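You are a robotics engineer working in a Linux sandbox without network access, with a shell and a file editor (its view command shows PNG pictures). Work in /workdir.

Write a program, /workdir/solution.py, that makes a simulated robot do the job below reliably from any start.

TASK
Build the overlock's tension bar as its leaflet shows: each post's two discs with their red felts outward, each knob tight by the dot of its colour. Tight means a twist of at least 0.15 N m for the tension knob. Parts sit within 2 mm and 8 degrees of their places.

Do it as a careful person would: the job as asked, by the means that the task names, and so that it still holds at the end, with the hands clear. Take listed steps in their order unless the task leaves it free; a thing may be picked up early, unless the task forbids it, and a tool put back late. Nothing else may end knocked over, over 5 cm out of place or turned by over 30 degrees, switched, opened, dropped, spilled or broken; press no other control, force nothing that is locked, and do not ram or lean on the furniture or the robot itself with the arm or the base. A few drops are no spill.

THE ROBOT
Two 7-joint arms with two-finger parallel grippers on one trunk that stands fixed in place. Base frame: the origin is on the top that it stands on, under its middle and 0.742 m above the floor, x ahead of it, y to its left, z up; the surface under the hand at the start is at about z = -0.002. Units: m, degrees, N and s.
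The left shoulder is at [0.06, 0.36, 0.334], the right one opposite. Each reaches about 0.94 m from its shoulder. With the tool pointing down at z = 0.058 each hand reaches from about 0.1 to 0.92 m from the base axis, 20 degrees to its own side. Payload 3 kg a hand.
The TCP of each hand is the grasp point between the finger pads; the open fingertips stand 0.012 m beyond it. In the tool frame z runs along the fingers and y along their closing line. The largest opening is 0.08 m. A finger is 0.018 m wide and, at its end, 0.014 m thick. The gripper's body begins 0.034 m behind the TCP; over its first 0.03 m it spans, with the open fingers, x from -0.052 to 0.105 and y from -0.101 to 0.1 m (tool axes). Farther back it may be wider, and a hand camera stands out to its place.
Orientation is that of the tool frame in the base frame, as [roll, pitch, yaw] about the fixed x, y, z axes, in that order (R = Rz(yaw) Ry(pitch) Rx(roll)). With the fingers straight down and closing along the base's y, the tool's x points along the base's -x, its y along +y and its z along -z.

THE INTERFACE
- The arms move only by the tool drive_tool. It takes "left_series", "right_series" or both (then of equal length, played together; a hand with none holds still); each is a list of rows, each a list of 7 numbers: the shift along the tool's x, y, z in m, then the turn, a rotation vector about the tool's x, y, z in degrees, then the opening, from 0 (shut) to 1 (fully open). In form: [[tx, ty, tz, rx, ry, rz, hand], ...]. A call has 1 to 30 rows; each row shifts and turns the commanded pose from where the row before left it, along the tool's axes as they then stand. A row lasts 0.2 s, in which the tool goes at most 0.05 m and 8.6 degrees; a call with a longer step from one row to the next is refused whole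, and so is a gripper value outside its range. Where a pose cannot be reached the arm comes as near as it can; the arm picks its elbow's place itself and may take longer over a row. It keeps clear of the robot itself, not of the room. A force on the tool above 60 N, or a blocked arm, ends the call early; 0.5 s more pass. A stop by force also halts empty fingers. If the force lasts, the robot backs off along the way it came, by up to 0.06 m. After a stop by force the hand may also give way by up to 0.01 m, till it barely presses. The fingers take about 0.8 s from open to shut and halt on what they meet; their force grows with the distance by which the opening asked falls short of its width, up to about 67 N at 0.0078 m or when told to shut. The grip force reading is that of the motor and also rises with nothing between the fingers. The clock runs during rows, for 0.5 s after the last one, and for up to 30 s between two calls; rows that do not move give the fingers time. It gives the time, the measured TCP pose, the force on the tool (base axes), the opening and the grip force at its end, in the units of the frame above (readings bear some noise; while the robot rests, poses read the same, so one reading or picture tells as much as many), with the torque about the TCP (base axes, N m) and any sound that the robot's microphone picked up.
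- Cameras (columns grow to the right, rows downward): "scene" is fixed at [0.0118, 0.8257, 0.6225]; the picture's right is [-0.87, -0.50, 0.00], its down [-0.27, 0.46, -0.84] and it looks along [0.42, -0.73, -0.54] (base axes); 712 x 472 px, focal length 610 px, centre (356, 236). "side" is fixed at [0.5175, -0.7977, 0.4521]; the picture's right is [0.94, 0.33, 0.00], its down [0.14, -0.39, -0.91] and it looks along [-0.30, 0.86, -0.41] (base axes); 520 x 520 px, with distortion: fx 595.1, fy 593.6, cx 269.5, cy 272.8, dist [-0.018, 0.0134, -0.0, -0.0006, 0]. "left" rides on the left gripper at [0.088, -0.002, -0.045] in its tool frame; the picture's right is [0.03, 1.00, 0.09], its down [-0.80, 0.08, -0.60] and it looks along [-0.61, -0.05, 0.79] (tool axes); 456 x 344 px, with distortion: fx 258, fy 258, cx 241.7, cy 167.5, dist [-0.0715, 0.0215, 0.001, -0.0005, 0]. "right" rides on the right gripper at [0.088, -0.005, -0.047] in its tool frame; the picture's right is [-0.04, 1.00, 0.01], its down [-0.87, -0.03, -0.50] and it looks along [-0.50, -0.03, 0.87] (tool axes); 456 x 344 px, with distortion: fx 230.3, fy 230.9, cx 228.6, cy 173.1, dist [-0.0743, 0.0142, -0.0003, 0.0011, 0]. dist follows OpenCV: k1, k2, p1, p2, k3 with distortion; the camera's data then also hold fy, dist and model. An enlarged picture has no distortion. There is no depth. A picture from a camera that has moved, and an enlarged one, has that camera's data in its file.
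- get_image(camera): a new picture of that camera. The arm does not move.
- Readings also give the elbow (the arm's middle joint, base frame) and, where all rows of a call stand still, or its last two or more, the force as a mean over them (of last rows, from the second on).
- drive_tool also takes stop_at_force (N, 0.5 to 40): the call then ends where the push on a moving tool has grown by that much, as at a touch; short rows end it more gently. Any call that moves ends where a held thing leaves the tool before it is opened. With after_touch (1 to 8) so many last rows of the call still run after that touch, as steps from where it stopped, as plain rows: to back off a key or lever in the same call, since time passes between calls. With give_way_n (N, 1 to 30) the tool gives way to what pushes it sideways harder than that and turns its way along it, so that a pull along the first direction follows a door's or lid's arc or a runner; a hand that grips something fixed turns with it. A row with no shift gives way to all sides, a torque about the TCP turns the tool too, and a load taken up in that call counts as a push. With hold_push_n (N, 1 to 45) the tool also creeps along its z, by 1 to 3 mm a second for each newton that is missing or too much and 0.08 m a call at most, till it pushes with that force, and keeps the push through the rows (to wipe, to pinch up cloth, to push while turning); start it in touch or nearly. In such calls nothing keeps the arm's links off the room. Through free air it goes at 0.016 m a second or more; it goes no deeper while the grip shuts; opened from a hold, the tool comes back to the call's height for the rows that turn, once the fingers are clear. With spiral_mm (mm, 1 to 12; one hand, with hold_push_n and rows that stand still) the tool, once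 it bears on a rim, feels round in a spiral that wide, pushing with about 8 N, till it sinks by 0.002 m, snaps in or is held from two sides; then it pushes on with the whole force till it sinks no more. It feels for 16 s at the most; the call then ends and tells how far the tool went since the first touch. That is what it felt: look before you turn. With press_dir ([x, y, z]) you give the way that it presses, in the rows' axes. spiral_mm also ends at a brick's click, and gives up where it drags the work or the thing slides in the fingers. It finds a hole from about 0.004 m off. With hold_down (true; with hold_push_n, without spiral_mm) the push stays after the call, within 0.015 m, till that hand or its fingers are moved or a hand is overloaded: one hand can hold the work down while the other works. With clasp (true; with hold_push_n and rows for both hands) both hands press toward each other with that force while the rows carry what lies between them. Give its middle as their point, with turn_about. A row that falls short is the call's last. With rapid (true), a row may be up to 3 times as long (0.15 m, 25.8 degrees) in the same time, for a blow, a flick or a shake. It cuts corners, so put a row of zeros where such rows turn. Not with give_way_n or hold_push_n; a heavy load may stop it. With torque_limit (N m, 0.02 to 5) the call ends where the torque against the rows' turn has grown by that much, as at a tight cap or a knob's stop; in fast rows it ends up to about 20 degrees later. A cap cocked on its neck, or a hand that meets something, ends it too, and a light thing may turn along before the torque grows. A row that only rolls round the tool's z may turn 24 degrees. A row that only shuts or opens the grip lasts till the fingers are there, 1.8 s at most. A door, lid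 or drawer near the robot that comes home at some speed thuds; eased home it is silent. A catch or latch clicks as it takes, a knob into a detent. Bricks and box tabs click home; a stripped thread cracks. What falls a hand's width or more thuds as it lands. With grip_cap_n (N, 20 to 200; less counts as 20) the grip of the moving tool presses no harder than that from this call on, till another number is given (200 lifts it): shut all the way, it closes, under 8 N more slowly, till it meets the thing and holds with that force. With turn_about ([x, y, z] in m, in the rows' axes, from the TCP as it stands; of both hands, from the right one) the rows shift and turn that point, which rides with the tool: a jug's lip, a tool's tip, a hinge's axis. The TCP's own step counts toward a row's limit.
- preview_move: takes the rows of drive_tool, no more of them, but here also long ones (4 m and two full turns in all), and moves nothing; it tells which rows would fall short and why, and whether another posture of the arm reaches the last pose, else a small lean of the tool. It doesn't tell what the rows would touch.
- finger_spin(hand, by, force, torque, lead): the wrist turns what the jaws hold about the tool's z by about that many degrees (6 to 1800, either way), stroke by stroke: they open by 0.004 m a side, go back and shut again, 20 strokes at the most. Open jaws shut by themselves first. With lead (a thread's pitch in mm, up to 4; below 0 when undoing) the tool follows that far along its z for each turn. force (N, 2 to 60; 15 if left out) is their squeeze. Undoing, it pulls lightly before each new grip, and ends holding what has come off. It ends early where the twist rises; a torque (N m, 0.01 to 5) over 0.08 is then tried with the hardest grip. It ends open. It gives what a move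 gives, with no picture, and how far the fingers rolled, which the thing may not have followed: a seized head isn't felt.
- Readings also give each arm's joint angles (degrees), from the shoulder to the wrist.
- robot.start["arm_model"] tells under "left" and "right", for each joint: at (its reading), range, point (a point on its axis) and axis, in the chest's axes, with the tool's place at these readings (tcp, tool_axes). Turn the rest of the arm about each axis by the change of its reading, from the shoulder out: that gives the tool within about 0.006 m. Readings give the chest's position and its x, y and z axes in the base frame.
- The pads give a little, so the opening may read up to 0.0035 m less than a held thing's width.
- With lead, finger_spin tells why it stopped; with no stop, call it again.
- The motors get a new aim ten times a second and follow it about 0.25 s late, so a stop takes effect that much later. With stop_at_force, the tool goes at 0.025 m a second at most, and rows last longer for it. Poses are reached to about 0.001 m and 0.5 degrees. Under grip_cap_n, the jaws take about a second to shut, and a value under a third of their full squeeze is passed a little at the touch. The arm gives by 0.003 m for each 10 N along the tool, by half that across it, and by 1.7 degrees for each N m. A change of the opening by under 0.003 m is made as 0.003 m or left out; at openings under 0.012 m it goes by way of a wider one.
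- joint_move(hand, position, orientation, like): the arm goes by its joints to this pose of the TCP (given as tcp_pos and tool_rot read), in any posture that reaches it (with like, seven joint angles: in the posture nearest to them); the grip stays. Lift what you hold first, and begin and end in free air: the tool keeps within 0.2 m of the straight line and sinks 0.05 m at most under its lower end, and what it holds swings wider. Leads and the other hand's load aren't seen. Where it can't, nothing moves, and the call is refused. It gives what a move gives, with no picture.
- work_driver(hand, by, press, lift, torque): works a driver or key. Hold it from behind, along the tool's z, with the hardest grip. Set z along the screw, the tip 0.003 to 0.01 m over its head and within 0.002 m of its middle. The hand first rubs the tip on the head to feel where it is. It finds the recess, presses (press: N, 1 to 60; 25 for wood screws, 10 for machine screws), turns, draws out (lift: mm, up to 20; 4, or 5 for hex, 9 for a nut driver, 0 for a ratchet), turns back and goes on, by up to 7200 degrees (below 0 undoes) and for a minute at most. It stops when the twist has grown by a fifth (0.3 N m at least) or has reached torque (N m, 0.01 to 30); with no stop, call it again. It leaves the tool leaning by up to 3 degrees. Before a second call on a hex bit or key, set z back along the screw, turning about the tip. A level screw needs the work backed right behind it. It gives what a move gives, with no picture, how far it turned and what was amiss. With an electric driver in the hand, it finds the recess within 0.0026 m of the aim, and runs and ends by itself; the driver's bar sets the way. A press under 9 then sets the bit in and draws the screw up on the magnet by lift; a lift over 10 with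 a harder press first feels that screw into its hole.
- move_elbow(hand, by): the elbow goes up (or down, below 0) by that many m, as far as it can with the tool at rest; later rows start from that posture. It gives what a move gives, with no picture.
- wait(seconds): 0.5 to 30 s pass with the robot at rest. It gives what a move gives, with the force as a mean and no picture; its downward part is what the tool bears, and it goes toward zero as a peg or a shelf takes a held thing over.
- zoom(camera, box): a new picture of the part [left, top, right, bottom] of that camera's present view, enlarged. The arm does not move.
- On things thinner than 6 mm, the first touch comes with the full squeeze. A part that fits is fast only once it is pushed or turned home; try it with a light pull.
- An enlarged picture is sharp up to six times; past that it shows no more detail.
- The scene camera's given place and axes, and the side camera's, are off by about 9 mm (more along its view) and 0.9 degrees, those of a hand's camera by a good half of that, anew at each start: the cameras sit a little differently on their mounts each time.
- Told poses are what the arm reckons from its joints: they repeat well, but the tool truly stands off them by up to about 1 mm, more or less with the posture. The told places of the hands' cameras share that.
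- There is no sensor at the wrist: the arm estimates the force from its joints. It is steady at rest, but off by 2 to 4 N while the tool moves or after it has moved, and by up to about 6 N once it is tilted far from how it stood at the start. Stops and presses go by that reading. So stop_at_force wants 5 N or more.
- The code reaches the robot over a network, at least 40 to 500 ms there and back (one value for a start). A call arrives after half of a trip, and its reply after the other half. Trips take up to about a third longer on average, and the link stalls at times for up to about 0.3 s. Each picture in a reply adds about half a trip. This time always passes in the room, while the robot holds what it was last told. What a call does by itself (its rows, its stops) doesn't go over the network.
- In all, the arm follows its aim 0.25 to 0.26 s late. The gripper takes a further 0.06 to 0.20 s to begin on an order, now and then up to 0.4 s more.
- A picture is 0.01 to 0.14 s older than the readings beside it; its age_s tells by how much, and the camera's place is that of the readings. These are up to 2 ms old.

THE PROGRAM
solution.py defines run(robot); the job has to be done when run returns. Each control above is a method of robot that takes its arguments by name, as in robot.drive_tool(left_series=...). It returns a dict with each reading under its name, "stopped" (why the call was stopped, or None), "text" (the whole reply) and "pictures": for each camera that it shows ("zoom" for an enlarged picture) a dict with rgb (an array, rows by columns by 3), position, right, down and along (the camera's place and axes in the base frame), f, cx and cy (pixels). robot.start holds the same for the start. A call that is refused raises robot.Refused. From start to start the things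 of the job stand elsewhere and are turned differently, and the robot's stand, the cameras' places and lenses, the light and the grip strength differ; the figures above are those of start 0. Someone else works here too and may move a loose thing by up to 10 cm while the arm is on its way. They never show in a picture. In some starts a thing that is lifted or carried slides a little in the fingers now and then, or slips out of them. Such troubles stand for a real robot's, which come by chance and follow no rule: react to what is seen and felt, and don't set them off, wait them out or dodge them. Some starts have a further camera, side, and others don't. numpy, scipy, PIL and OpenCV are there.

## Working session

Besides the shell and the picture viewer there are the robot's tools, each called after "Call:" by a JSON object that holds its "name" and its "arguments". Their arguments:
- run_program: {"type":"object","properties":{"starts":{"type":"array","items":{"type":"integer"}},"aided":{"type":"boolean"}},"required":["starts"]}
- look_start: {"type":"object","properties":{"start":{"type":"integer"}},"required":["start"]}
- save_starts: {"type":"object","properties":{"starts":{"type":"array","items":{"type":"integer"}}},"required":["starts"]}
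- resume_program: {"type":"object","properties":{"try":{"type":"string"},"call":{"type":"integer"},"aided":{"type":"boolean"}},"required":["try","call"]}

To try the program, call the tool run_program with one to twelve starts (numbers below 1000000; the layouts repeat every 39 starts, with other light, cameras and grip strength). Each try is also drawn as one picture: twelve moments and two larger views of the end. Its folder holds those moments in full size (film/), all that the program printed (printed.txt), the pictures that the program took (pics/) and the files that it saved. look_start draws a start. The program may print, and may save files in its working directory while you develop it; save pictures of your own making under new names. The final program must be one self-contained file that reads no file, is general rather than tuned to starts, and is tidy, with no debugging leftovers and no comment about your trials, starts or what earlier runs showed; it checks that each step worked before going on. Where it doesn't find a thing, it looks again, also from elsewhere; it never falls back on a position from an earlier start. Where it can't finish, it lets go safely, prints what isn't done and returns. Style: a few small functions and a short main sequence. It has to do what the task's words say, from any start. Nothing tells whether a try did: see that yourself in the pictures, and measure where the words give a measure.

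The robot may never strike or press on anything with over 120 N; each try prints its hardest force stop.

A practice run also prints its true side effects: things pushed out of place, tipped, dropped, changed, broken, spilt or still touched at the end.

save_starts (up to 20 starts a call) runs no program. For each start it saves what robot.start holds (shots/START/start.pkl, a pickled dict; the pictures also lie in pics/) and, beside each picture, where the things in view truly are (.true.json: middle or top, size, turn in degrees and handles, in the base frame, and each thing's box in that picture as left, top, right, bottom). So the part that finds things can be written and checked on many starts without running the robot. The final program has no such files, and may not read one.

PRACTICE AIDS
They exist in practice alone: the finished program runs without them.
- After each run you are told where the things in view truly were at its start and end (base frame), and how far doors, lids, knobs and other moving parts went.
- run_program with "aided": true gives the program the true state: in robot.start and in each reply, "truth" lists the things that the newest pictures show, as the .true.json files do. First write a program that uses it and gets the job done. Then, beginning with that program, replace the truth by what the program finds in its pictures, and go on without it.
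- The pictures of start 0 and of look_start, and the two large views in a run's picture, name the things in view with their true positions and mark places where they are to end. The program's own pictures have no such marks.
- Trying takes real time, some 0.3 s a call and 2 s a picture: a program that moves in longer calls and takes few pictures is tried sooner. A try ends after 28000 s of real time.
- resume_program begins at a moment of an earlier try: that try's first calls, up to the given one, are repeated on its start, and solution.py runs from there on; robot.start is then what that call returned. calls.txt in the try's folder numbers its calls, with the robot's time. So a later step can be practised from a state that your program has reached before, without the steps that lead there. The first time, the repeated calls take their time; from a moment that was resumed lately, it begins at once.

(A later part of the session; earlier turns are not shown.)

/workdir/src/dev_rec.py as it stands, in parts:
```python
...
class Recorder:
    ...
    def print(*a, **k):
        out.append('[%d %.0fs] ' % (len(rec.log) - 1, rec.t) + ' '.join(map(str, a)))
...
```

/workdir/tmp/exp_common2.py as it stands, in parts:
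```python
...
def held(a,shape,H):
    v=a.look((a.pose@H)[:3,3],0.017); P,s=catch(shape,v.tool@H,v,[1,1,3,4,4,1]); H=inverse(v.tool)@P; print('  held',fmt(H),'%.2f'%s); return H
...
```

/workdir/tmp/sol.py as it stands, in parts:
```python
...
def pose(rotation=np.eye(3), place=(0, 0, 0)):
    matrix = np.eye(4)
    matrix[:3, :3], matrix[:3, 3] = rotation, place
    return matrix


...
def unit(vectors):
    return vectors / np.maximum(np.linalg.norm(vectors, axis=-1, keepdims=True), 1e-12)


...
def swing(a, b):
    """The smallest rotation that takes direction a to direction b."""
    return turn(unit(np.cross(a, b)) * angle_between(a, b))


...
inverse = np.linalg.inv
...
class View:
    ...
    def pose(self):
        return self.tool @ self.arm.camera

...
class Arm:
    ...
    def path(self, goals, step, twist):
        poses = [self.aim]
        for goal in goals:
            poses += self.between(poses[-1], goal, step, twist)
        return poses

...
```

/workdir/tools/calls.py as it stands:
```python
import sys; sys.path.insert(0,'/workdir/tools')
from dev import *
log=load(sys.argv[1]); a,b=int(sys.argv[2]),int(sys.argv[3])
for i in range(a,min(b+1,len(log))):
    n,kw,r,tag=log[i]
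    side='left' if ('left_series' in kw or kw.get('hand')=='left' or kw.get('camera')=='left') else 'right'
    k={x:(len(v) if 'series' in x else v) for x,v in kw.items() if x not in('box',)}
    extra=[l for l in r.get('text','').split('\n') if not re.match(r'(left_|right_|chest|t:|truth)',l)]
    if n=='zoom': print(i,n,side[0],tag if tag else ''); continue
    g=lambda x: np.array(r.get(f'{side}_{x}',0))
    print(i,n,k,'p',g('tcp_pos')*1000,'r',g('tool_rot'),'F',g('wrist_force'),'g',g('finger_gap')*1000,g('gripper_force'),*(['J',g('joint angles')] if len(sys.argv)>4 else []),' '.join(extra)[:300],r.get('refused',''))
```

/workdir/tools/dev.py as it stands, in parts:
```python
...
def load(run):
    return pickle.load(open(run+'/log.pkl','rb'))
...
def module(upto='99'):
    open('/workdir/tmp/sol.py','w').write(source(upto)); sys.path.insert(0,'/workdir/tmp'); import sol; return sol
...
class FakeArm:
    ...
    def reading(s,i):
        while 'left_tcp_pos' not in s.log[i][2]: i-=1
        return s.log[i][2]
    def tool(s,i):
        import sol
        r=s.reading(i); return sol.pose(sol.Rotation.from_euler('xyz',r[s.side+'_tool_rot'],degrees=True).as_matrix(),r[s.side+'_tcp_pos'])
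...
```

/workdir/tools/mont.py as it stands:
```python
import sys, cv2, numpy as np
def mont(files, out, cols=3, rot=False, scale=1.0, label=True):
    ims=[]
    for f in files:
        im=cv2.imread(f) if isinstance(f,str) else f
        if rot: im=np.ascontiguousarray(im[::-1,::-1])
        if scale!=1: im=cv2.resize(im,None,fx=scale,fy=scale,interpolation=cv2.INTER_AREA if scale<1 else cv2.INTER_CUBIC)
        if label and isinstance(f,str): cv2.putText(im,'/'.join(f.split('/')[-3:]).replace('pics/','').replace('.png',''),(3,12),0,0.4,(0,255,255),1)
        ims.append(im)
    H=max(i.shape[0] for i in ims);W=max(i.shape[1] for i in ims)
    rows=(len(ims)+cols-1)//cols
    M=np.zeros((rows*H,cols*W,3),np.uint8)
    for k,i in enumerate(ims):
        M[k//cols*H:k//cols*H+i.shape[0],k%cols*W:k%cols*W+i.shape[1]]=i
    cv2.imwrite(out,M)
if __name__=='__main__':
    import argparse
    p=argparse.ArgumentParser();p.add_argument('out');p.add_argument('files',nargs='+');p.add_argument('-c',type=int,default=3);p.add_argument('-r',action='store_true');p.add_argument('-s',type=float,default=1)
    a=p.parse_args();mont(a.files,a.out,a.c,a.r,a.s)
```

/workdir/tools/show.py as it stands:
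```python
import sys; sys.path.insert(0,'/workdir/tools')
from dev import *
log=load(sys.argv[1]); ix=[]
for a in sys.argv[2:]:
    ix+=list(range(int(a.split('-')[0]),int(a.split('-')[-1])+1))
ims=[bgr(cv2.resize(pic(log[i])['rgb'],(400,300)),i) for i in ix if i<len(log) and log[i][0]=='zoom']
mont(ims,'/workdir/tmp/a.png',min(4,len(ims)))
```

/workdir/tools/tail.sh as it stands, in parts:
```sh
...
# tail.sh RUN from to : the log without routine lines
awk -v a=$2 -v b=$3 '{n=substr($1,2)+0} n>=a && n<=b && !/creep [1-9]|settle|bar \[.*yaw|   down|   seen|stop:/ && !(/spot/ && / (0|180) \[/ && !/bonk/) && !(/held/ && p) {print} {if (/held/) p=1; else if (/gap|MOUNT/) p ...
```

```bash
cd /workdir && grep -B2 "does not go over\|caught" runs/032_start8/out.txt | grep -c .; for s in 8 7 10 12 13 14; do echo == $s; awk '/option/{o=$0} /held/{h=$0} /down/{d=$0} /does not go|caught/{print substr(o,1,200) " | " h " | " d}' runs/032_start$s/out.txt | sed 's/\[[0-9]* [0-9]*s\] *\(held\|down\)/\1/g; s/cost.*reach/reach/; s/room[^|]*|/|/; s/  */ /g' | cut -c1-190; done; grep "passed its limit" runs/032_start8/out.txt | cut -c1-300
```

```text
47
== 8
[127 165s] option right reach 0.59 lean 19 | held [-1.17 -0.1 6.38] ax [-18.7 -0. ] 0.80 on bar [-93.63 -0.07 39.91] ax [0.6 0.5] | down [ 0.34 1.17 29.85]
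[145 191s] option right reach 0.64 lean 19 | held [-1.52 -0.1 6.67] ax [-19.3 0.3] 0.83 on bar [-93.11 0.39 39.67] ax [ 0.1 -0.1] | down [ 0.66 0.15 29.72]
[163 213s] option right reach 0.52 lean 19 | held [-1.55 -0.2 6.69] ax [-19. 0.4] 0.77 on bar [-93.45 0.13 40. ] ax [-0.4 -0. ] | down [-0.14 0.71 29.82]
[177 233s] option right reach 0.58 lean 19 | held [-2.52 -0.15 7.22] ax [-18.3 -0.1] 0.77 on bar [-94.38 0.81 39.69] ax [0.6 0.3] | down [ 1.06 1.46 29.75]
[191 252s] option right reach 0.53 lean 18 | held [-2.46 -0.25 7.24] ax [-18.4 0.5] 0.78 on bar [-93.78 0.05 39.75] ax [-0.1 -0.2] | down [-0.21 0.11 29.72]
[205 271s] option right reach 0.64 lean 18 | held [-2.22 -0.19 7.18] ax [-18.1 0.7] 0.85 on bar [-93.51 0.26 40.03] ax [0.1 0.5] | down [ 0.46 0.26 29.66]
[223 296s] option right reach 0.53 lean 18 | held [-2.27 -0.22 7.17] ax [-17.9 0.2] 0.79 on bar [-93.4 -0.13 39.99] ax [0.2 0.1] | down [-0.42 0.64 29.91]
[238 318s] option right reach 0.59 lean 18 | held [-2.14 -0.19 7.1 ] ax [-17. -0.1] 0.79 on bar [-93.37 -0.15 39.57] ax [-0.3 0.3] | down [-0.18 0.85 29.57]
[256 342s] option right reach 0.63 lean 17 | held [-2.03 -0.18 7.12] ax [-17.4 0.5] 0.84 on bar [-93.25 0.67 39.43] ax [0.2 0.1] | down [ 0.76 0.78 29.4 ]
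[272 362s] option right reach 0.59 lean 17 | held [-1.99 -0.17 7.03] ax [-16.8 -0.2] 0.80 on bar [-92.82 0.43 39.79] ax [-0.3 0.2] | down [ 0.59 0.39 29.57]
[286 379s] option right reach 0.53 lean 17 | held [-1.85 -0.21 7. ] ax [-17.1 0.2] 0.77 on bar [-93.59 -0.03 39.75] ax [ 0.4 -0.2] | down [-0.13 0.49 29.59]
[304 403s] option right reach 0.63 lean 17 | held [-1.84 -0.12 7.05] ax [-17.3 0.5] 0.84 on bar [-93.5 -0.3 40.07] ax [-0.5 -0.3] | down [-0.33 0.98 29.79]
== 7
[179 174s] option right reach 0.51 lean 20 | held [ 0.3 -3.21 5.5 ] ax [-23.2 -0.4] 0.81 on bar [30.21 0.27 39.9 ] ax [ 0.4 -0.3] | down [ 0.25 0.69 29.77]
[236 253s] option left reach 0.42 lean 1 | held [-0.09 -0.04 2.82] ax [1.1 0.4] 0.87 on bar [94.04 1.43 40.51] ax [-0.1 0.6] | down [ 1.23 -0.7 30.86]
[315 362s] option left reach 0.31 lean 0 | held [-0.4 -0.01 4.18] ax [0.7 0.1] 0.95 on bar [-30.68 1.2 40.23] ax [-0.1 0.3] | down [ 0.77 0.55 25.82]
[370 430s] option right reach 0.49 lean 20 | held [-0.76 -1.85 0.84] ax [-21.6 -0.7] 0.89 on bar [30.56 -0.01 44.56] ax [-0.1 -0.1] | down [-0.02 0.86 30.71]
[391 454s] option right reach 0.45 lean 22 | held [ 2.4 -1.45 3.76] ax [-23.4 0.6] 0.88 on bar [29.57 -1.37 40.6 ] ax [-0.4 -0.2] | down [-1.81 0.84 26.15]
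[407 469s] option right reach 0.51 lean 23 | held [ 4.02 -0.34 2.85] ax [-23.7 1.6] 0.91 on bar [31.82 1.23 40.42] ax [ 0.2 -0.1] | down [ 1.09 -0.35 26.55]
[428 497s] option right reach 0.42 lean 24 | held [ 6.65 -1.04 0.53] ax [-22.9 3.6] 0.72 on bar [30.65 -0.8 40.87] ax [-0.6 0.1] | down [-0.73 -0.16 26.31]
[447 515s] option right reach 0.44 lean 23 | held [ 5.86 -2.74 0.36] ax [-22.9 3.8] 0.70 on bar [31.06 -0.21 41.28] ax [-0.2 -0.8] | down [ 0.28 0.38 27.14]
[465 540s] option right reach 0.54 lean 23 | held [6.54 0.45 0.08] ax [-22.6 3.6] 0.66 on bar [32.03 1.78 41.34] ax [-0.2 -0.3] | down [ 1.55 -0.63 27.31]
[481 558s] option right reach 0.41 lean 23 | held [6.64 1.52 0.14] ax [-22.5 4.4] 0.69 on bar [31.15 -0.42 41.11] ax [-0.1 -0.3] | down [-0.17 -0.24 26.82]
[499 586s] option right reach 0.54 lean 23 | held [ 6.64 -0.27 2.66] ax [22.4 2.5] 0.60 on bar [32.6 1.36 40.15] ax [-30.7 31.4] | down [-0.17 -0.24 26.82]
[517 607s] option right reach 0.43 lean 23 | held [6.54 1.96 1.37] ax [-27.2 5.3] 0.70 on bar [30.59 -0.06 41.34] ax [ 1.5 -1.1] | down [-0.22 0.73 26.4 ]
[534 625s] option right reach 0.45 lean 28 | held [6.66 1.27 1.11] ax [-27.1 4.4] 0.58 on bar [30.77 0.23 40.09] ax [-1.1 0.3] | down [ 0.61 0.42 25.92]
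[549 640s] option right reach 0.51 lean 28 | held [7.35 0.19 5.68] ax [-28.4 5.1] 0.68 on bar [30.05 -0.16 35.77] ax [ 0.4 -1.2] | down [-0.13 1.38 21.72]
[568 658s] option right reach 0.44 lean 29 | held [ 2.63 1.34 -3.11] ax [-22.8 5.3] 0.74 on bar [30.99 -0.18 45.54] ax [ 3.9 -0.3] | down [ 0.17 0.04 31.89]
== 10
[226 293s] option left reach 0.54 lean 1 | held [-0.45 0.01 3.34] ax [ 0.9 -0.2] 0.92 on bar [92.89 1.99 40.08] ax [0.1 0.1] | down [ 1.73 -0.15 30.24]
== 12
[147 187s] option left reach 0.38 lean 1 | held [0.71 0.04 3.91] ax [-0.4 -0.2] 0.87 on bar [-30.57 -0.72 39.57] ax [ 0.2 -0.8] | down [ 0.14 0. 29.2 ]
== 13
[478 586s] option right reach 0.38 lean 0 | held [ 1.94 -0.06 10.78] ax [-0.2 -0.2] 0.87 on bar [93.07 -0.45 46.12] ax [ 0.1 -0.4] | down [-0.03 0.09 21.09]
== 14
[181 179s] option right reach 0.37 lean 20 | held [-2.18 -0.1 6.08] ax [-18.5 -0.2] 0.76 on bar [30.81 -0.17 39.93] ax [-0.2 -0.2] | down [ 0.44 -0.04 30.16]
[196 194s] option right reach 0.36 lean 19 | held [-2.8 -0.1 6.4] ax [-17.6 -0.2] 0.77 on bar [31.22 -0.66 39.85] ax [-0.2 -0.9] | down [-0.16 0.22 29.87]
[325 443s]    stop: stopped in row 8 (right hand): the force on the tool passed its limit at 60 N (the readings are from after the stop); the commanded pose is now the me [352.7  26.1  11.1] [ 19.   33.3  29.6 139.8  16.8   6.1 -92.7]
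```

```bash
cd /workdir && python3 tools/show.py runs/032_start8 131 132 135 142 149 153 160 167 171 174 181 182
```

```text
(no output)
```

View /workdir/tmp/a.png

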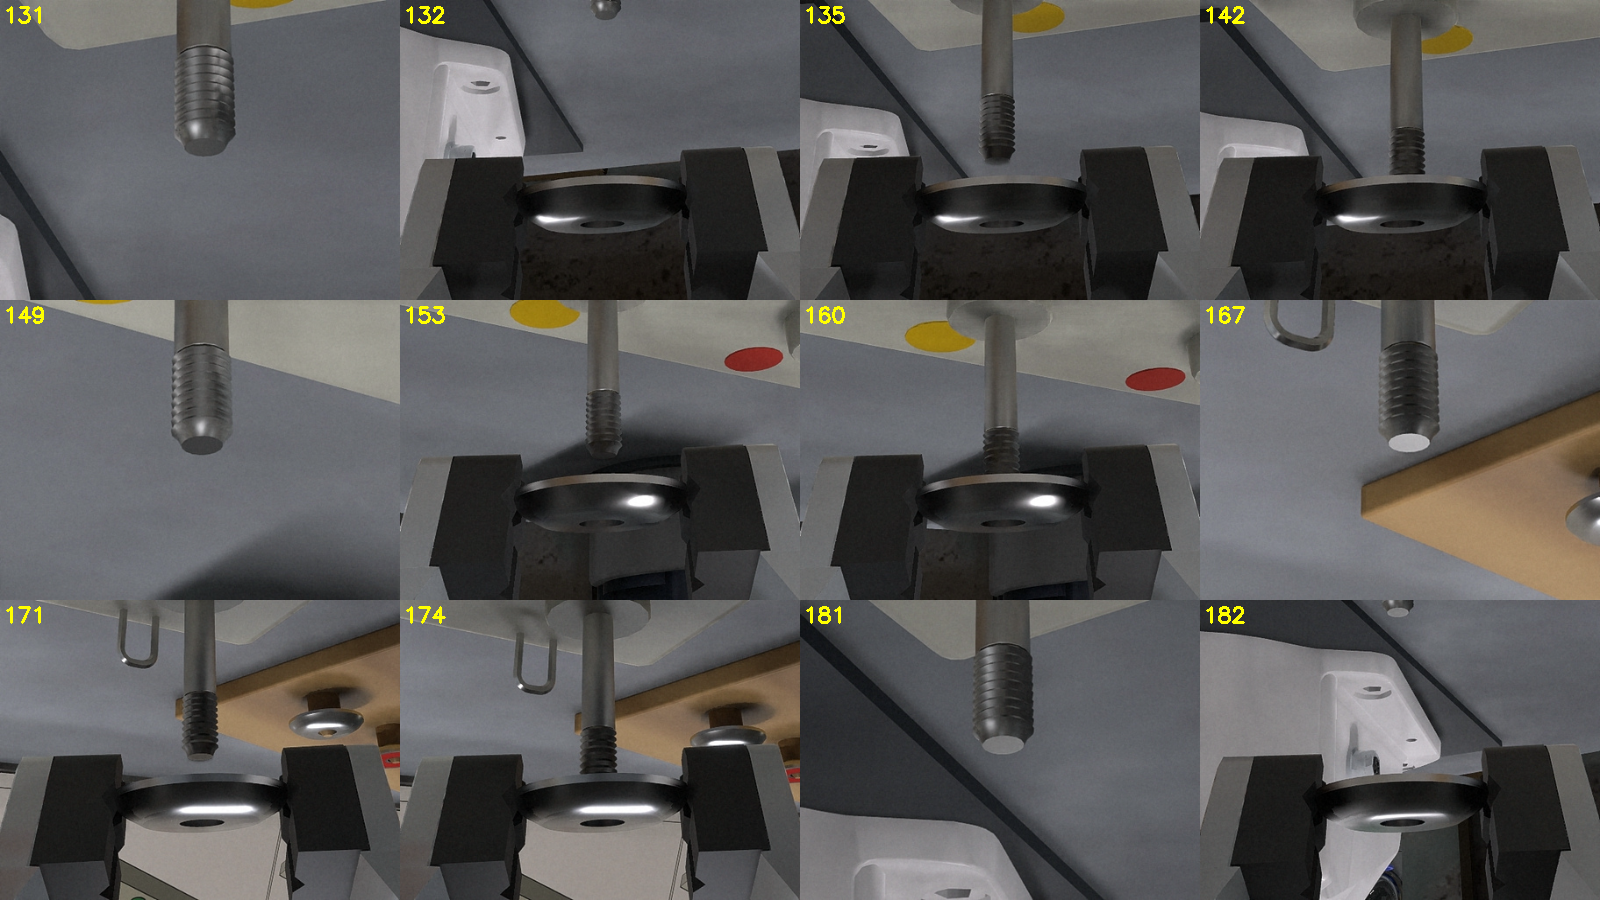

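```bash
cd /workdir && python3 - <<'E'
import sys; sys.path.insert(0,'tools')
from dev import *
log=load('runs/032_start8')
for t in log[142][2]['truth'][:3]: print(t)
E
sed -n '/^\[35[0-9] /,/^\[42[0-9] /p' runs/032_start7/out.txt | cut -c1-150 | sed 's/stopped in row.*as far along as t//' | head -64
```

```text
{'name': 'tension bar', 'centre': [0.211, 0.11, 0.027], 'size': [0.256, 0.078, 0.06], 'yaw': -82.0, 'tilt': 0, 'foot_top_z': [-0.004, 0.057]}
{'name': 'tension disc', 'centre': [0.216, 0.483, 0.015], 'size': [0.027, 0.027, 0.004], 'yaw': 68.0, 'tilt': 0, 'foot_top_z': [0.013, 0.017]}
{'name': 'tension disc', 'centre': [0.303, 0.465, 0.015], 'size': [0.027, 0.027, 0.004], 'yaw': -105.0, 'tilt': 180, 'foot_top_z': [0.013, 0.017]}
[350 394s]    held [-0.18 -0.    3.9 ] ax [ 4.2 -0.9] 0.95 on bar [-31.71  -0.15  36.55] ax [-0.2  0.4]
[351 396s]    stop: stopped in row 7 (left hand): the force on the tool changed by as much as was asked; the commanded pose now lies on the row's line
[351 396s]    down [-0.06  0.42  4.16]
[354 398s]    on post disc [ 0.05 -0.43 13.8 ] ax [-0.1 -0.2] 0.90
[354 398s] MOUNT disc 2 felt
[359 412s]   option right cost 4.2 (best 4.2) reach 0.67 lean 20 room 9.7 [  0.6887  78.4686   0.0166 150.    ]
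[362 422s]    seen disc [194.81 314.83  12.73] ax [0.5 0. ] 0.95
[364 423s]    seen disc [195.18 314.9   12.94] ax [ 0.5 -0. ] 0.97
[364 423s]    part [194.95 314.87  12.86] ax [0.5 0.1] TRUE tension disc 180 [-1.  -1.1 -0.1]
[365 426s]    creep 14 [ 0.68  0.04 -0.14]
[366 427s]    creep 0 [-0.42 -0.06 -0.24]
[367 428s]    gap 24.9 [ 46.7  56.1  32.2  95.6 -12.   31.2 -74.4]
[369 430s]    held [ 0.39 -0.11  4.91] ax [-20.   -0.3] 0.85 on bar [-232.26  -24.87   26.86] ax [-0.1  0.2]
[370 430s]   option right cost 1.8 (best 1.8) reach 0.49 lean 20 room 4.7 [  0.4605  64.6532   0.0345 172.8106]
[375 434s]    bar [-0.7146 -1.1681  0.1703] [250.81  85.92  15.83] ax [0.2 0.2] yaw -82.5 0.92
[376 434s]    held [ 0.22 -1.08  1.18] ax [-21.6   0.2] 0.87 on bar [29.06  1.27 78.09] ax [ 0.4 -1.6]
[377 438s]    creep 9 [ 0.07 -0.92 -0.29]
[378 438s]    creep 5 [ 0.07  0.78 -0.29]
[379 438s]    held [-0.54 -1.32  0.89] ax [-21.7  -0.4] 0.86 on bar [30.21 -0.36 45.55] ax [-0.3 -0.1]
[380 440s]    stop: stopped in row 2 (right hand): the force on the tool changed by as much as was asked; the commanded pose now lies on the row's lin
[380 440s]    creep 2 [-0.6   0.21  2.08]
[381 441s]    settle [-0.7   0.21  4.08]
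[382 442s]    settle [0.5  0.01 4.28]
[383 443s]    settle [0.4  0.01 4.28]
[384 444s]    settle [0.1  0.31 4.28]
[385 445s]    stop: stopped in row 3 (right hand): the force on the tool changed by as much as was asked; the commanded pose now lies on the row's lin
[386 445s]    held [-0.76 -1.85  0.84] ax [-21.6  -0.7] 0.89 on bar [30.56 -0.01 44.56] ax [-0.1 -0.1]
[387 446s]    stop: stopped in row 2 (right hand): the force on the tool changed by as much as was asked; the commanded pose now lies on the row's lin
[387 446s]    down [-0.02  0.86 30.71]
[387 446s] the upper disc on the green post: it does not go over the post
[388 448s] MOUNT disc 2 felt
[388 448s]    strayed right [  -3.3   24.7   60.1  140.2   -2.9   36.5 -114.3]
[391 454s]   option right cost 7.4 (best 7.4) reach 0.45 lean 22 room 0.6 [ 0.4603 65.0234  0.0304 -7.5768]
[396 458s]    bar [0.5916 0.5446 0.0192] [251.62  86.59  15.92] ax [-0.1 -0. ] yaw -82.5 0.81
[397 458s]    held [ 0.77 -2.19  4.44] ax [-23.5   0.5] 0.87 on bar [31.57  0.62 68.95] ax [-0.9  2.1]
[398 461s]    creep 9 [ 0.24  0.17 -0.63]
[399 462s]    creep 5 [ 0.24 -0.23  0.07]
[400 462s]    held [ 1.28 -1.91  4.21] ax [-23.5   0.4] 0.86 on bar [30.52  0.05 45.75] ax [-0.1 -0.2]
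[401 464s]    creep 2 [-0.18  0.31  0.08]
[402 465s]    settle [-0.08  0.11  1.98]
[403 466s]    stop: stopped in row 5 (right hand): the force on the tool changed by as much as was asked; the commanded pose now lies on the row's lin
[404 466s]    held [ 2.4  -1.45  3.76] ax [-23.4   0.6] 0.88 on bar [29.57 -1.37 40.6 ] ax [-0.4 -0.2]
[405 467s]    stop: stopped in row 2 (right hand): the force on the tool changed by as much as was asked; the commanded pose now lies on the row's lin
[405 467s]    down [-1.81  0.84 26.15]
[405 467s] the upper disc on the green post: it does not go over the post
[406 469s] MOUNT disc 2 felt
[407 469s]   option right cost 3.8 (best 3.8) reach 0.51 lean 23 room 4.6 [  0.4581  64.773    0.0343 187.674 ]
[412 477s]    bar [-0.2466 -0.4342  0.1827] [251.21  86.01  16.01] ax [0.1 0.2] yaw -82.4 0.75
[413 477s]    held [ 3.43 -1.3   3.32] ax [-23.7   1.3] 0.93 on bar [31.57  1.06 74.74] ax [ 0.7 -0.2]
[414 480s]    creep 9 [0.74 0.41 0.14]
[415 482s]    creep 5 [-0.06 -0.29 -0.36]
[416 482s]    held [ 3.12 -0.65  3.47] ax [-23.9   1.3] 0.94 on bar [32.36 -0.35 44.84] ax [ 0.3 -0.4]
[417 483s]    creep 2 [-0.03 -0.08 -0.17]
[418 484s]    stop: stopped in row 3 (right hand): the force on the tool changed by as much as was asked; the commanded pose now lies on the row's lin
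[419 484s]    held [ 4.02 -0.34  2.85] ax [-23.7   1.6] 0.91 on bar [31.82  1.23 40.42] ax [ 0.2 -0.1]
[420 486s]    stop: stopped in row 2 (right hand): the force on the tool changed by as much as was asked; the commanded pose now lies on the row's lin
```

```bash
cd /workdir && python3 tools/show.py runs/032_start7 $(grep held runs/032_start7/out.txt | awk '{n=substr($1,2)+0} n>=360 && n<=420 {print n}' | head -12)
```

```text
(no output)
```

View /workdir/tmp/a.png

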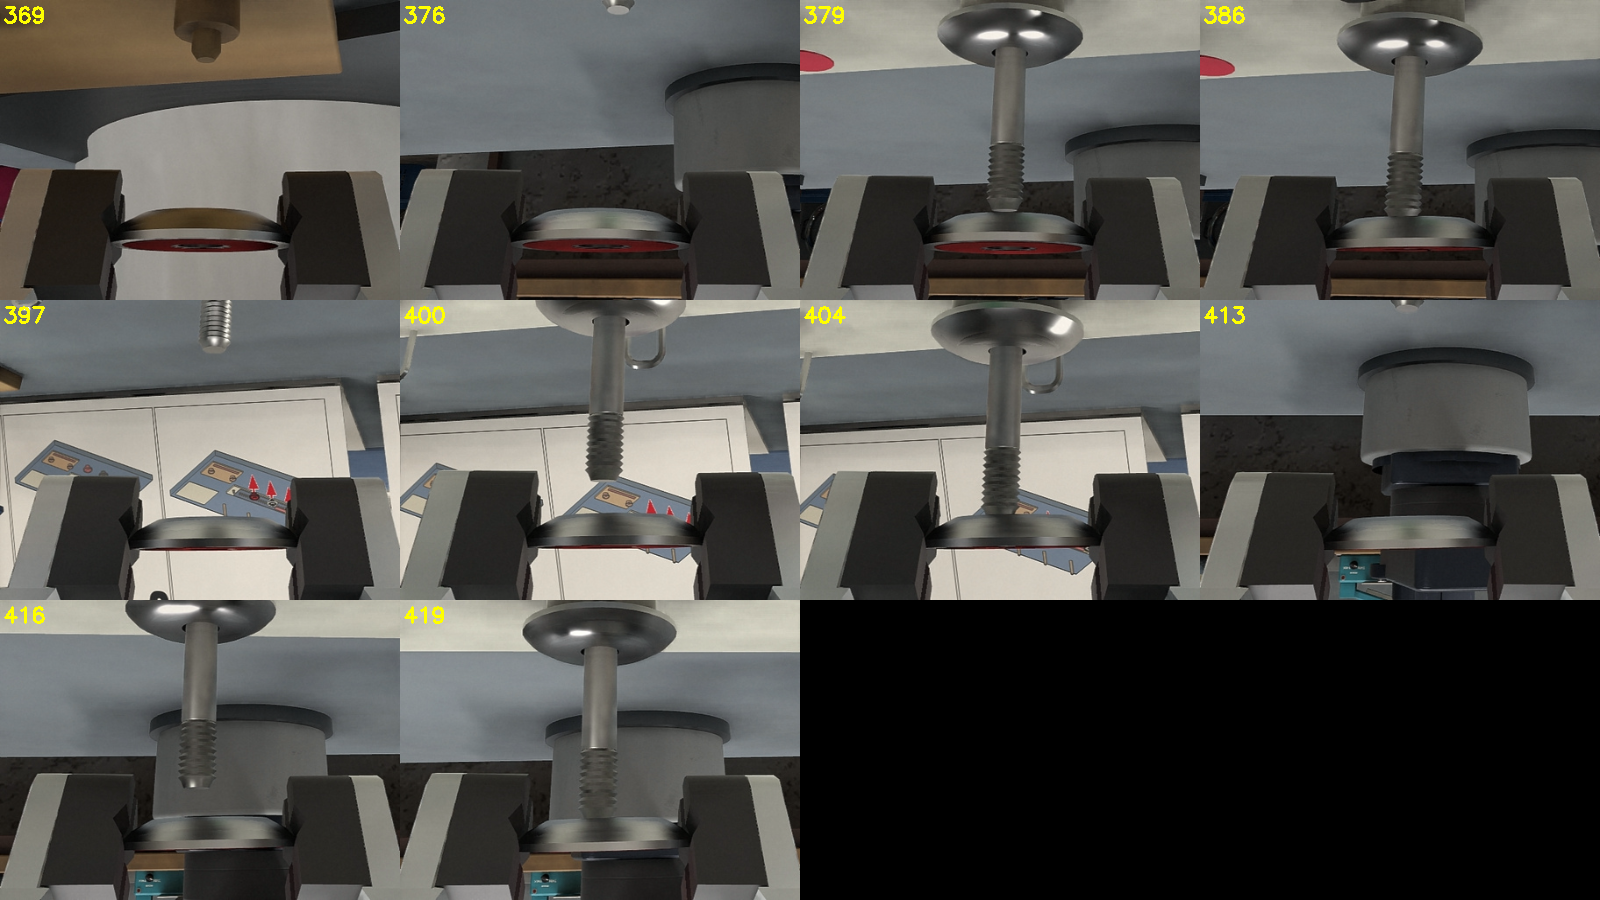

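```bash
cd /workdir && cat > tools/heldset.py <<'E'
# collects the sequences of held views: tmp/held.pkl
import sys; sys.path.insert(0,'tools')
from dev import *
sol=module(); out=[]
num=lambda s: np.array([float(x) for x in re.findall(r'-?\d+\.?\d*(?:e-?\d+)?',s)])
def P(v):
    a=np.sin(np.radians(v[3:5])); return sol.pose(sol.swing(sol.UP,np.r_[a,np.sqrt(max(1-a@a,0))]),v[:3]/1000)
for run in sys.argv[1:]:
    log=load(run); kept=pickle.load(open(run+'/kept.pkl','rb')); cur=None
    for l in open(run+'/out.txt'):
        m=re.match(r'\[(\d+) \d+s\] +(\w+)(.*)',l)
        if not m: continue
        i,w,rest=int(m[1]),m[2],m[3]
        if w=='MOUNT': shape=rest.split()[-1]
        if w=='option': side=rest.split()[0]
        if w=='part': part=P(num(rest))
        if w=='gap':
            arm=FakeArm(log,side); arm.camera,arm.white=kept[side]
            cur=dict(run=run,side=side,shape=shape,i=i,before=sol.inverse(arm.tool(i-1))@part,after=sol.inverse(arm.tool(i))@part,views=[],mount=arm.mount,camera=arm.camera,fails=0); out.append(cur)
        if w=='held': cur['views'].append(dict(i=i,pic=log[i][2]['pictures']['zoom'],gap=arm.reading(i)[cur['side']+'_finger_gap'],old=num(rest)[:6]))
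        if 'does not go' in l: cur['fails']+=1
pickle.dump(out,open('tmp/held.pkl','wb'))
E
python3 tools/heldset.py runs/032_* && python3 - <<'E'
import pickle,numpy as np
np.set_printoptions(precision=2,suppress=True,linewidth=200)
H=pickle.load(open('/workdir/tmp/held.pkl','rb'))
for sh in ('dome','felt','spri','knob'):
    for lean in (0,1):
        S=[h for h in H if h['shape']==sh and (abs(h['before'][0,2])>0.1)==lean and h['views']]
        if not S: continue
        for key in ('before','after'):
            D=np.array([h['views'][0]['old'][:3]-h[key][:3,3]*1000*[1,0,1] for h in S]); print(sh,lean,key,len(S),D.mean(0),D.std(0),abs(D).max(0))
print('slides')
for h in H:
    V=np.array([v['old'] for v in h['views']][:3])
    if len(V)>1 and (abs(np.diff(V[:,:3],axis=0)).max()>0.8 or abs(np.diff(V[:,3:5],axis=0)).max()>2): print(h['run'][-7:],h['i'],h['shape'],V[0,:4],V[1]-V[0],V[2,:5]-V[1,:5])
print('lean'); 
for h in H:
    if abs(h['before'][0,2])>0.1: print(h['run'][-7:],h['i'],h['side'],h['shape'],'%.0f'%np.degrees(np.arcsin(h['before'][0,2])),h['before'][[0,2],3]*1000,h['after'][[0,2],3]*1000,[v['old'][[0,2]] for v in h['views'][:4]],h['fails'])
E
```

```text
dome 0 before 30 [-0.27 -0.01  0.12] [0.26 0.08 0.32] [0.96 0.22 1.01]
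dome 0 after 30 [-0.25 -0.01  0.08] [0.25 0.08 0.33] [0.96 0.22 0.91]
dome 1 before 7 [-0.32 -0.31  0.32] [0.29 0.39 0.37] [0.66 1.27 0.95]
dome 1 after 7 [-0.29 -0.31  0.26] [0.26 0.39 0.34] [0.62 1.27 0.86]
felt 0 before 30 [ 0.01 -0.    0.06] [0.39 0.07 0.5 ] [0.9  0.23 1.36]
felt 0 after 30 [ 0.04 -0.    0.06] [0.39 0.07 0.38] [1.04 0.23 0.93]
felt 1 before 5 [-0.13 -0.09 -0.28] [0.22 0.09 0.56] [0.53 0.24 1.38]
felt 1 after 5 [-0.11 -0.09 -0.31] [0.23 0.09 0.36] [0.55 0.24 0.98]
spri 0 before 27 [ 0.19 -0.   -0.15] [0.7  0.09 0.66] [1.89 0.19 2.27]
spri 0 after 27 [ 0.19 -0.   -0.13] [0.66 0.09 0.55] [1.89 0.19 1.77]
spri 1 before 5 [-0.04  0.01  0.27] [0.51 0.12 0.41] [0.83 0.22 0.81]
spri 1 after 5 [-0.14  0.01  0.18] [0.53 0.12 0.39] [0.85 0.22 0.71]
knob 0 before 31 [ 0.03 -0.01  0.08] [0.34 0.08 0.5 ] [0.8  0.25 1.56]
knob 0 after 31 [ 0.05 -0.01  0.06] [0.34 0.08 0.41] [0.74 0.25 1.  ]
knob 1 before 1 [-0.06 -0.07  0.7 ] [0. 0. 0.] [0.06 0.07 0.7 ]
knob 1 after 1 [-0.07 -0.07  0.6 ] [0. 0. 0.] [0.07 0.07 0.6 ]
slides
_start7 176 dome [  0.05  -1.27   4.8  -19.9 ] [ 0.48 -1.42  0.9  -3.6  -1.6   0.02] [-0.19 -0.21 -0.2   0.4   1.9 ]
_start7 367 felt [  0.39  -0.11   4.91 -20.  ] [-0.17 -0.97 -3.73 -1.6   0.5   0.02] [-0.76 -0.24 -0.29 -0.1  -0.6 ]
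lean
start12 400 left spri -10 [-0.24 12.95] [-0.17 13.14] [array([ 0.47, 13.57]), array([ 0.45, 13.59]), array([ 0.47, 13.58]), array([ 0.49, 13.56])] 0
start13 124 right dome -10 [-0.16  4.09] [-0.14  4.19] [array([-0.03,  4.71]), array([-0.54,  4.83]), array([-1.32,  5.09]), array([-1.37,  5.12])] 0
start14 151 right dome -9 [-0.5   3.73] [-0.57  3.96] [array([-0.83,  3.9 ]), array([-0.81,  3.89]), array([-0.96,  3.99]), array([-1.31,  4.24])] 0
start14 178 right dome -20 [-0.51  5.06] [-0.57  5.19] [array([-1.06,  5.44]), array([-1.64,  5.78]), array([-1.92,  5.97]), array([-2.18,  6.08])] 2
start14 394 right felt -20 [0.16 5.25] [0.13 5.37] [array([0.06, 5.07]), array([0.44, 4.8 ]), array([0.39, 4.82]), array([0.4 , 4.83])] 0
start14 432 left spri -10 [-0.23 12.89] [ 0.16 12.93] [array([-0.4 , 12.97]), array([-0.32, 12.91]), array([-0.37, 12.96]), array([-0.31, 12.91])] 0
start14 462 left spri -10 [-0.22 12.76] [-0.22 12.76] [array([-0.35, 12.94]), array([-0.41, 13.  ]), array([-0.38, 12.98]), array([-0.24, 12.89])] 0
start19 185 right dome -9 [-0.15  4.23] [-0.2   4.34] [array([-0.68,  4.54]), array([-0.91,  4.65]), array([-0.89,  4.66]), array([-0.89,  4.66])] 0
start19 301 right felt -10 [0.62 4.54] [0.56 4.76] [array([0.56, 4.57]), array([0.59, 4.51]), array([0.57, 4.51]), array([0.34, 4.64])] 0
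start19 332 right felt -9 [0.07 4.88] [0.09 4.98] [array([-0.46,  5.06]), array([0.04, 4.82]), array([0.21, 4.72]), array([0.18, 4.73])] 0
start19 368 left spri -20 [ 0.41 13.8 ] [ 0.44 13.89] [array([ 0.65, 13.44]), array([ 0.71, 13.38]), array([ 0.73, 13.37]), array([ 0.61, 13.46])] 0
start19 577 right knob -21 [-0.37 12.48] [-0.36 12.58] [array([-0.43, 13.18]), array([-0.4 , 13.01]), array([-0.38, 13.05]), array([-0.43, 13.2 ])] 0
_start3 270 right felt -10 [0.35 5.08] [0.3  4.68] [array([0.24, 3.7 ]), array([0.09, 3.83]), array([0.05, 3.85]), array([-0.2,  4. ])] 0
_start3 378 right spri -9 [-0.19 12.26] [-0.17 12.36] [array([-1.02, 13.07]), array([-1.22, 13.2 ]), array([-1.36, 13.35]), array([-1.27, 13.26])] 0
_start7 149 right dome -9 [0.1  4.46] [0.06 4.26] [array([-0.56,  4.56]), array([-0.52,  4.62]), array([-0.28,  4.54]), array([0.1 , 4.39])] 0
_start7 176 right dome -19 [-0.02  5.08] [-0.02  5.08] [array([0.05, 4.8 ]), array([0.53, 5.7 ]), array([0.34, 5.5 ]), array([0.3, 5.5])] 1
_start7 367 right felt -20 [0.25 4.96] [0.28 5.05] [array([0.39, 4.91]), array([0.22, 1.18]), array([-0.54,  0.89]), array([-0.76,  0.84])] 11
_start8 124 right dome -20 [0.44 4.81] [0.48 4.9 ] [array([0.08, 5.76]), array([-0.4,  6. ]), array([-0.77,  6.2 ]), array([-1.17,  6.38])] 12
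```

```bash
cd /workdir && tail -9 runs/032_start8/out.txt | cut -c1-220; python3 tools/calls.py runs/032_start8 320 328 | cut -c1-120
```

```text
[317 422s]    held [-1.84 -0.12  7.05] ax [-17.3   0.5] 0.84 on bar [-93.5   -0.3   40.07] ax [-0.5 -0.3]
[318 424s]    stop: stopped in row 2 (right hand): the force on the tool changed by as much as was asked; the commanded pose now lies on the row's line, as far along as t [204.9 205.8  65.1] [  33.3   47.4   43.9  105.6 
[318 424s]    down [-0.33  0.98 29.79]
[318 424s] the lower disc on the yellow post: it does not go over the post
[319 426s] Giving up: the lower disc on the yellow post failed again and again. Not done: the lower disc on the yellow post, the lower disc on the red post, the lower disc on the green post, the lower disc on the blue po
[323 434s]   option right cost 1.0 (best 1.0) reach 0.46 lean 18 room 6.3 [  0.4844  52.9453   0.0055 120.    ]
[325 443s]    stop: stopped in row 8 (right hand): the force on the tool passed its limit at 60 N (the readings are from after the stop); the commanded pose is now the me [352.7  26.1  11.1] [ 19.   33.3  29.6 139.8  16.
[325 443s]    creep 0 [ 0.84 -0.44  5.63]
[328 452s] FAILED
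320 drive_tool {'right_series': 30} p [360.5  -1.6 285.5] r [ 179.9  -27.2 -179.8] F [ 0.9  0.4 -1.4] g 24.9 65.4 right 
321 drive_tool {'right_series': 1} p [360.4  -1.5 285.3] r [ 180.   -27.2 -179.7] F [ 0.8  0.4 -1.6] g 24.9 65.5 right j
322 zoom r 
323 preview_move {'right_series': 19} p 0 r 0 F 0 g 0 0 every row is in reach 
324 drive_tool {'right_series': 23} p [351.2  26.6  35.5] r [-179.9   18.1  -60.1] F [ 1.   1.3 -0.1] g 25.2 65.7 right 
325 drive_tool {'right_series': 9, 'stop_at_force': 8} p [352.7  26.1  11.1] r [180.   18.1 -60.2] F [2.9 0.8 0.8] g 25.
326 drive_tool {'right_series': 2} p [352.7  26.   11.1] r [-180.    18.   -60.2] F [ 2.8  0.7 -0.2] g 35.0 0.0 right jo
327 drive_tool {'right_series': 5} p [352.6  25.7  41.1] r [-180.    18.   -60.2] F [ 0.5  0.5 -0.9] g 35.0 0.1 right jo
328 drive_tool {'right_series': 23} p [ 420.9 -551.5  419.9] r [179.9   0.  152. ] F [0.5 0.8 0. ] g 35.0 0.0 right join
```

```bash
cd /workdir && python3 - <<'E'
import sys; sys.path.insert(0,'tools')
from dev import *
sol=module()
H=pickle.load(open('tmp/held.pkl','rb'))
num=lambda s: np.array([float(x) for x in re.findall(r'-?\d+\.?\d*(?:e-?\d+)?',s)])
logs={}; R=[]
for h in H:
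    if h['run'] not in logs: logs={h['run']:load(h['run'])}
    log=logs[h['run']]; last=h['views'][-1]
    for l in open(h['run']+'/out.txt'):
        if l.startswith('[%d '%(last['i']+1)) and ' down ' in l:
            d=num(l.split('down')[1])
            if d[2]<8:
                T=FakeArm(log,h['side']).tool(last['i']+1); x=sol.unit(T[:3,0]*[1,1,0]); y=T[:3,1]
                dev=(T[:3,:3]@(last['old'][:3]-h['before'][:3,3]*1000*[1,0,1]))@x
                h['true_dev']=dev-d@x
                R.append((h['shape'],dev,d@x,d@y,h['run'][-2:]+h['side'][0]))
pickle.dump(H,open('tmp/held.pkl','wb'))
for sh in ('dome','felt','spri'):
    A=np.array([r[1:4] for r in R if r[0]==sh]); print(sh,len(A),'mean',A.mean(0),'std',A.std(0),'slope',np.polyfit(A[:,0],A[:,1],1),'resid with grip estimate %.2f'%(A[:,1]-A[:,0]).std())
    print([(round(a,1),round(b,1)) for a,b,c in A.tolist() if abs(a)>0.9])
for k in sorted({r[4] for r in R}):
    A=np.array([r[1:4] for r in R if r[4]==k]); print(k,len(A),A.mean(0).round(1),end='; ')
E
grep -A22 "^\[478 " runs/032_start13/out.txt | grep "held\|down\|bar" | cut -c1-120;  grep -A20 "^\[49[1-3] .*MOUNT" runs/032_start13/out.txt | grep "held\|down\|bar" | cut -c1-120
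```

```text
dome 36 mean [-0.655 -0.324 -0.107] std [0.627 0.411 0.297] slope [ 0.384 -0.073] resid with grip estimate 0.51
[(-1.2, -0.7), (-0.9, -0.7), (-1.4, -0.4), (-1.3, 0.0), (-1.1, -0.4), (-1.5, -0.6), (-1.8, -1.3), (-1.6, -0.9), (-1.0, -0.9), (-1.5, -0.5), (-0.9, -0.5), (-1.8, -0.3), (-1.1, -1.1)]
felt 34 mean [-0.147 -0.106 -0.074] std [0.578 0.386 0.285] slope [ 0.36  -0.054] resid with grip estimate 0.49
[(1.1, 0.0), (-1.5, -0.3), (-1.5, -0.8), (1.0, 0.8)]
spri 32 mean [0.162 0.03  0.074] std [0.695 0.299 0.251] slope [0.028 0.026] resid with grip estimate 0.74
[(1.3, -0.1), (1.1, 0.8), (-1.1, 0.5), (1.0, -0.1), (2.3, -0.0), (-1.2, -0.7)]
10l 11 [-0.3 -0.2 -0.1]; 10r 1 [ 0.6 -0.3  0.4]; 11l 1 [-0.2  0.2  0.3]; 11r 11 [ 0.1 -0.  -0. ]; 12l 7 [ 0.4  0.1 -0. ]; 12r 5 [-0.2 -0.1 -0.2]; 13l 5 [-0.5 -0.3 -0.3]; 13r 7 [-0.2 -0.2 -0. ]; 14l 7 [-0.2 -0.1  0. ]; 14r 5 [-0.6 -0.5  0.2]; 15l 6 [-0.4 -0.1 -0. ]; 15r 6 [-0.2  0.2  0.2]; 19l 5 [ 0.5 -0.3  0. ]; 19r 7 [-0.3 -0.2 -0. ]; t3r 12 [-0.8 -0.2 -0.2]; t7l 2 [-0.6 -0.4  0.2]; t7r 4 [-0.1 -0.  -0.2]; [482 590s]    bar [-0.0664  0.3153 -0.107 ] [290.49  48.26  13.33] ax [ 0. -0.] yaw -136.9 0.88
[483 590s]    held [ 1.9  -0.05 10.81] ax [ 0.1 -0.2] 0.87 on bar [92.83  0.1  65.85] ax [0. 0.]
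[486 594s]    held [ 1.91 -0.05 10.8 ] ax [ 0.2 -0.2] 0.85 on bar [93.27 -0.01 51.24] ax [0.1 0.1]
[489 597s]    held [ 1.94 -0.06 10.78] ax [-0.2 -0.2] 0.87 on bar [93.07 -0.45 46.12] ax [ 0.1 -0.4]
[490 598s]    down [-0.03  0.09 21.09]
[496 603s]    bar [-0.0089 -0.1563 -0.2531] [290.51  48.15  13.2 ] ax [-0.1 -0.1] yaw -136.9 0.90
[497 603s]    held [ 1.93 -0.08 10.77] ax [-0.1 -0.1] 0.91 on bar [93.7  -0.53 65.62] ax [ 0.2 -0.1]
[500 607s]    held [ 1.77 -0.02 10.87] ax [-0.3 -0.3] 0.85 on bar [92.75  0.31 50.98] ax [-0.1 -0.1]
[496 603s]    bar [-0.0089 -0.1563 -0.2531] [290.51  48.15  13.2 ] ax [-0.1 -0.1] yaw -136.9 0.90
[497 603s]    held [ 1.93 -0.08 10.77] ax [-0.1 -0.1] 0.91 on bar [93.7  -0.53 65.62] ax [ 0.2 -0.1]
[500 607s]    held [ 1.77 -0.02 10.87] ax [-0.3 -0.3] 0.85 on bar [92.75  0.31 50.98] ax [-0.1 -0.1]
[507 614s]    held [ 1.74 -0.04 10.89] ax [-0.3 -0.2] 0.83 on bar [93.58 -0.24 43.96] ax [-0.  -0.2]
[508 616s]    down [0.22 0.09 0.24]
```

```bash
cd /workdir && grep -h "on post" runs/032_*/out.txt | awk '{print $5, $NF}' | sort -k2 -n | head -14 | tr '\n' ';'; echo; grep "on post" runs/032_start10/out.txt | head -6; python3 tools/show.py runs/032_start10 $(grep "on post" runs/032_start10/out.txt | awk '{print substr($1,2)}' | head -4)
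```

```text
disc 0.48;disc 0.49;disc 0.68;disc 0.72;disc 0.73;disc 0.73;disc 0.74;disc 0.75;disc 0.75;disc 0.76;disc 0.76;disc 0.77;disc 0.77;disc 0.77;
[138 160s]    on post disc [-5.17 -4.21  9.  ] ax [-0.9 -2.5] 0.49
[147 175s]    on post disc [ 0.07 -0.59  9.82] ax [0.3 0.1] 0.82
[177 220s]    on post disc [ 0.26 -0.94  4.2 ] ax [-0.8  5.5] 0.48
[187 235s]    on post disc [ 0.3  -0.16 10.05] ax [-0.   0.1] 0.81
[215 279s]    on post disc [ 0.   -0.56  9.74] ax [0.3 0.1] 0.73
[263 343s]    on post disc [-0.41 -0.63  9.98] ax [-0.2 -0.2] 0.77
```

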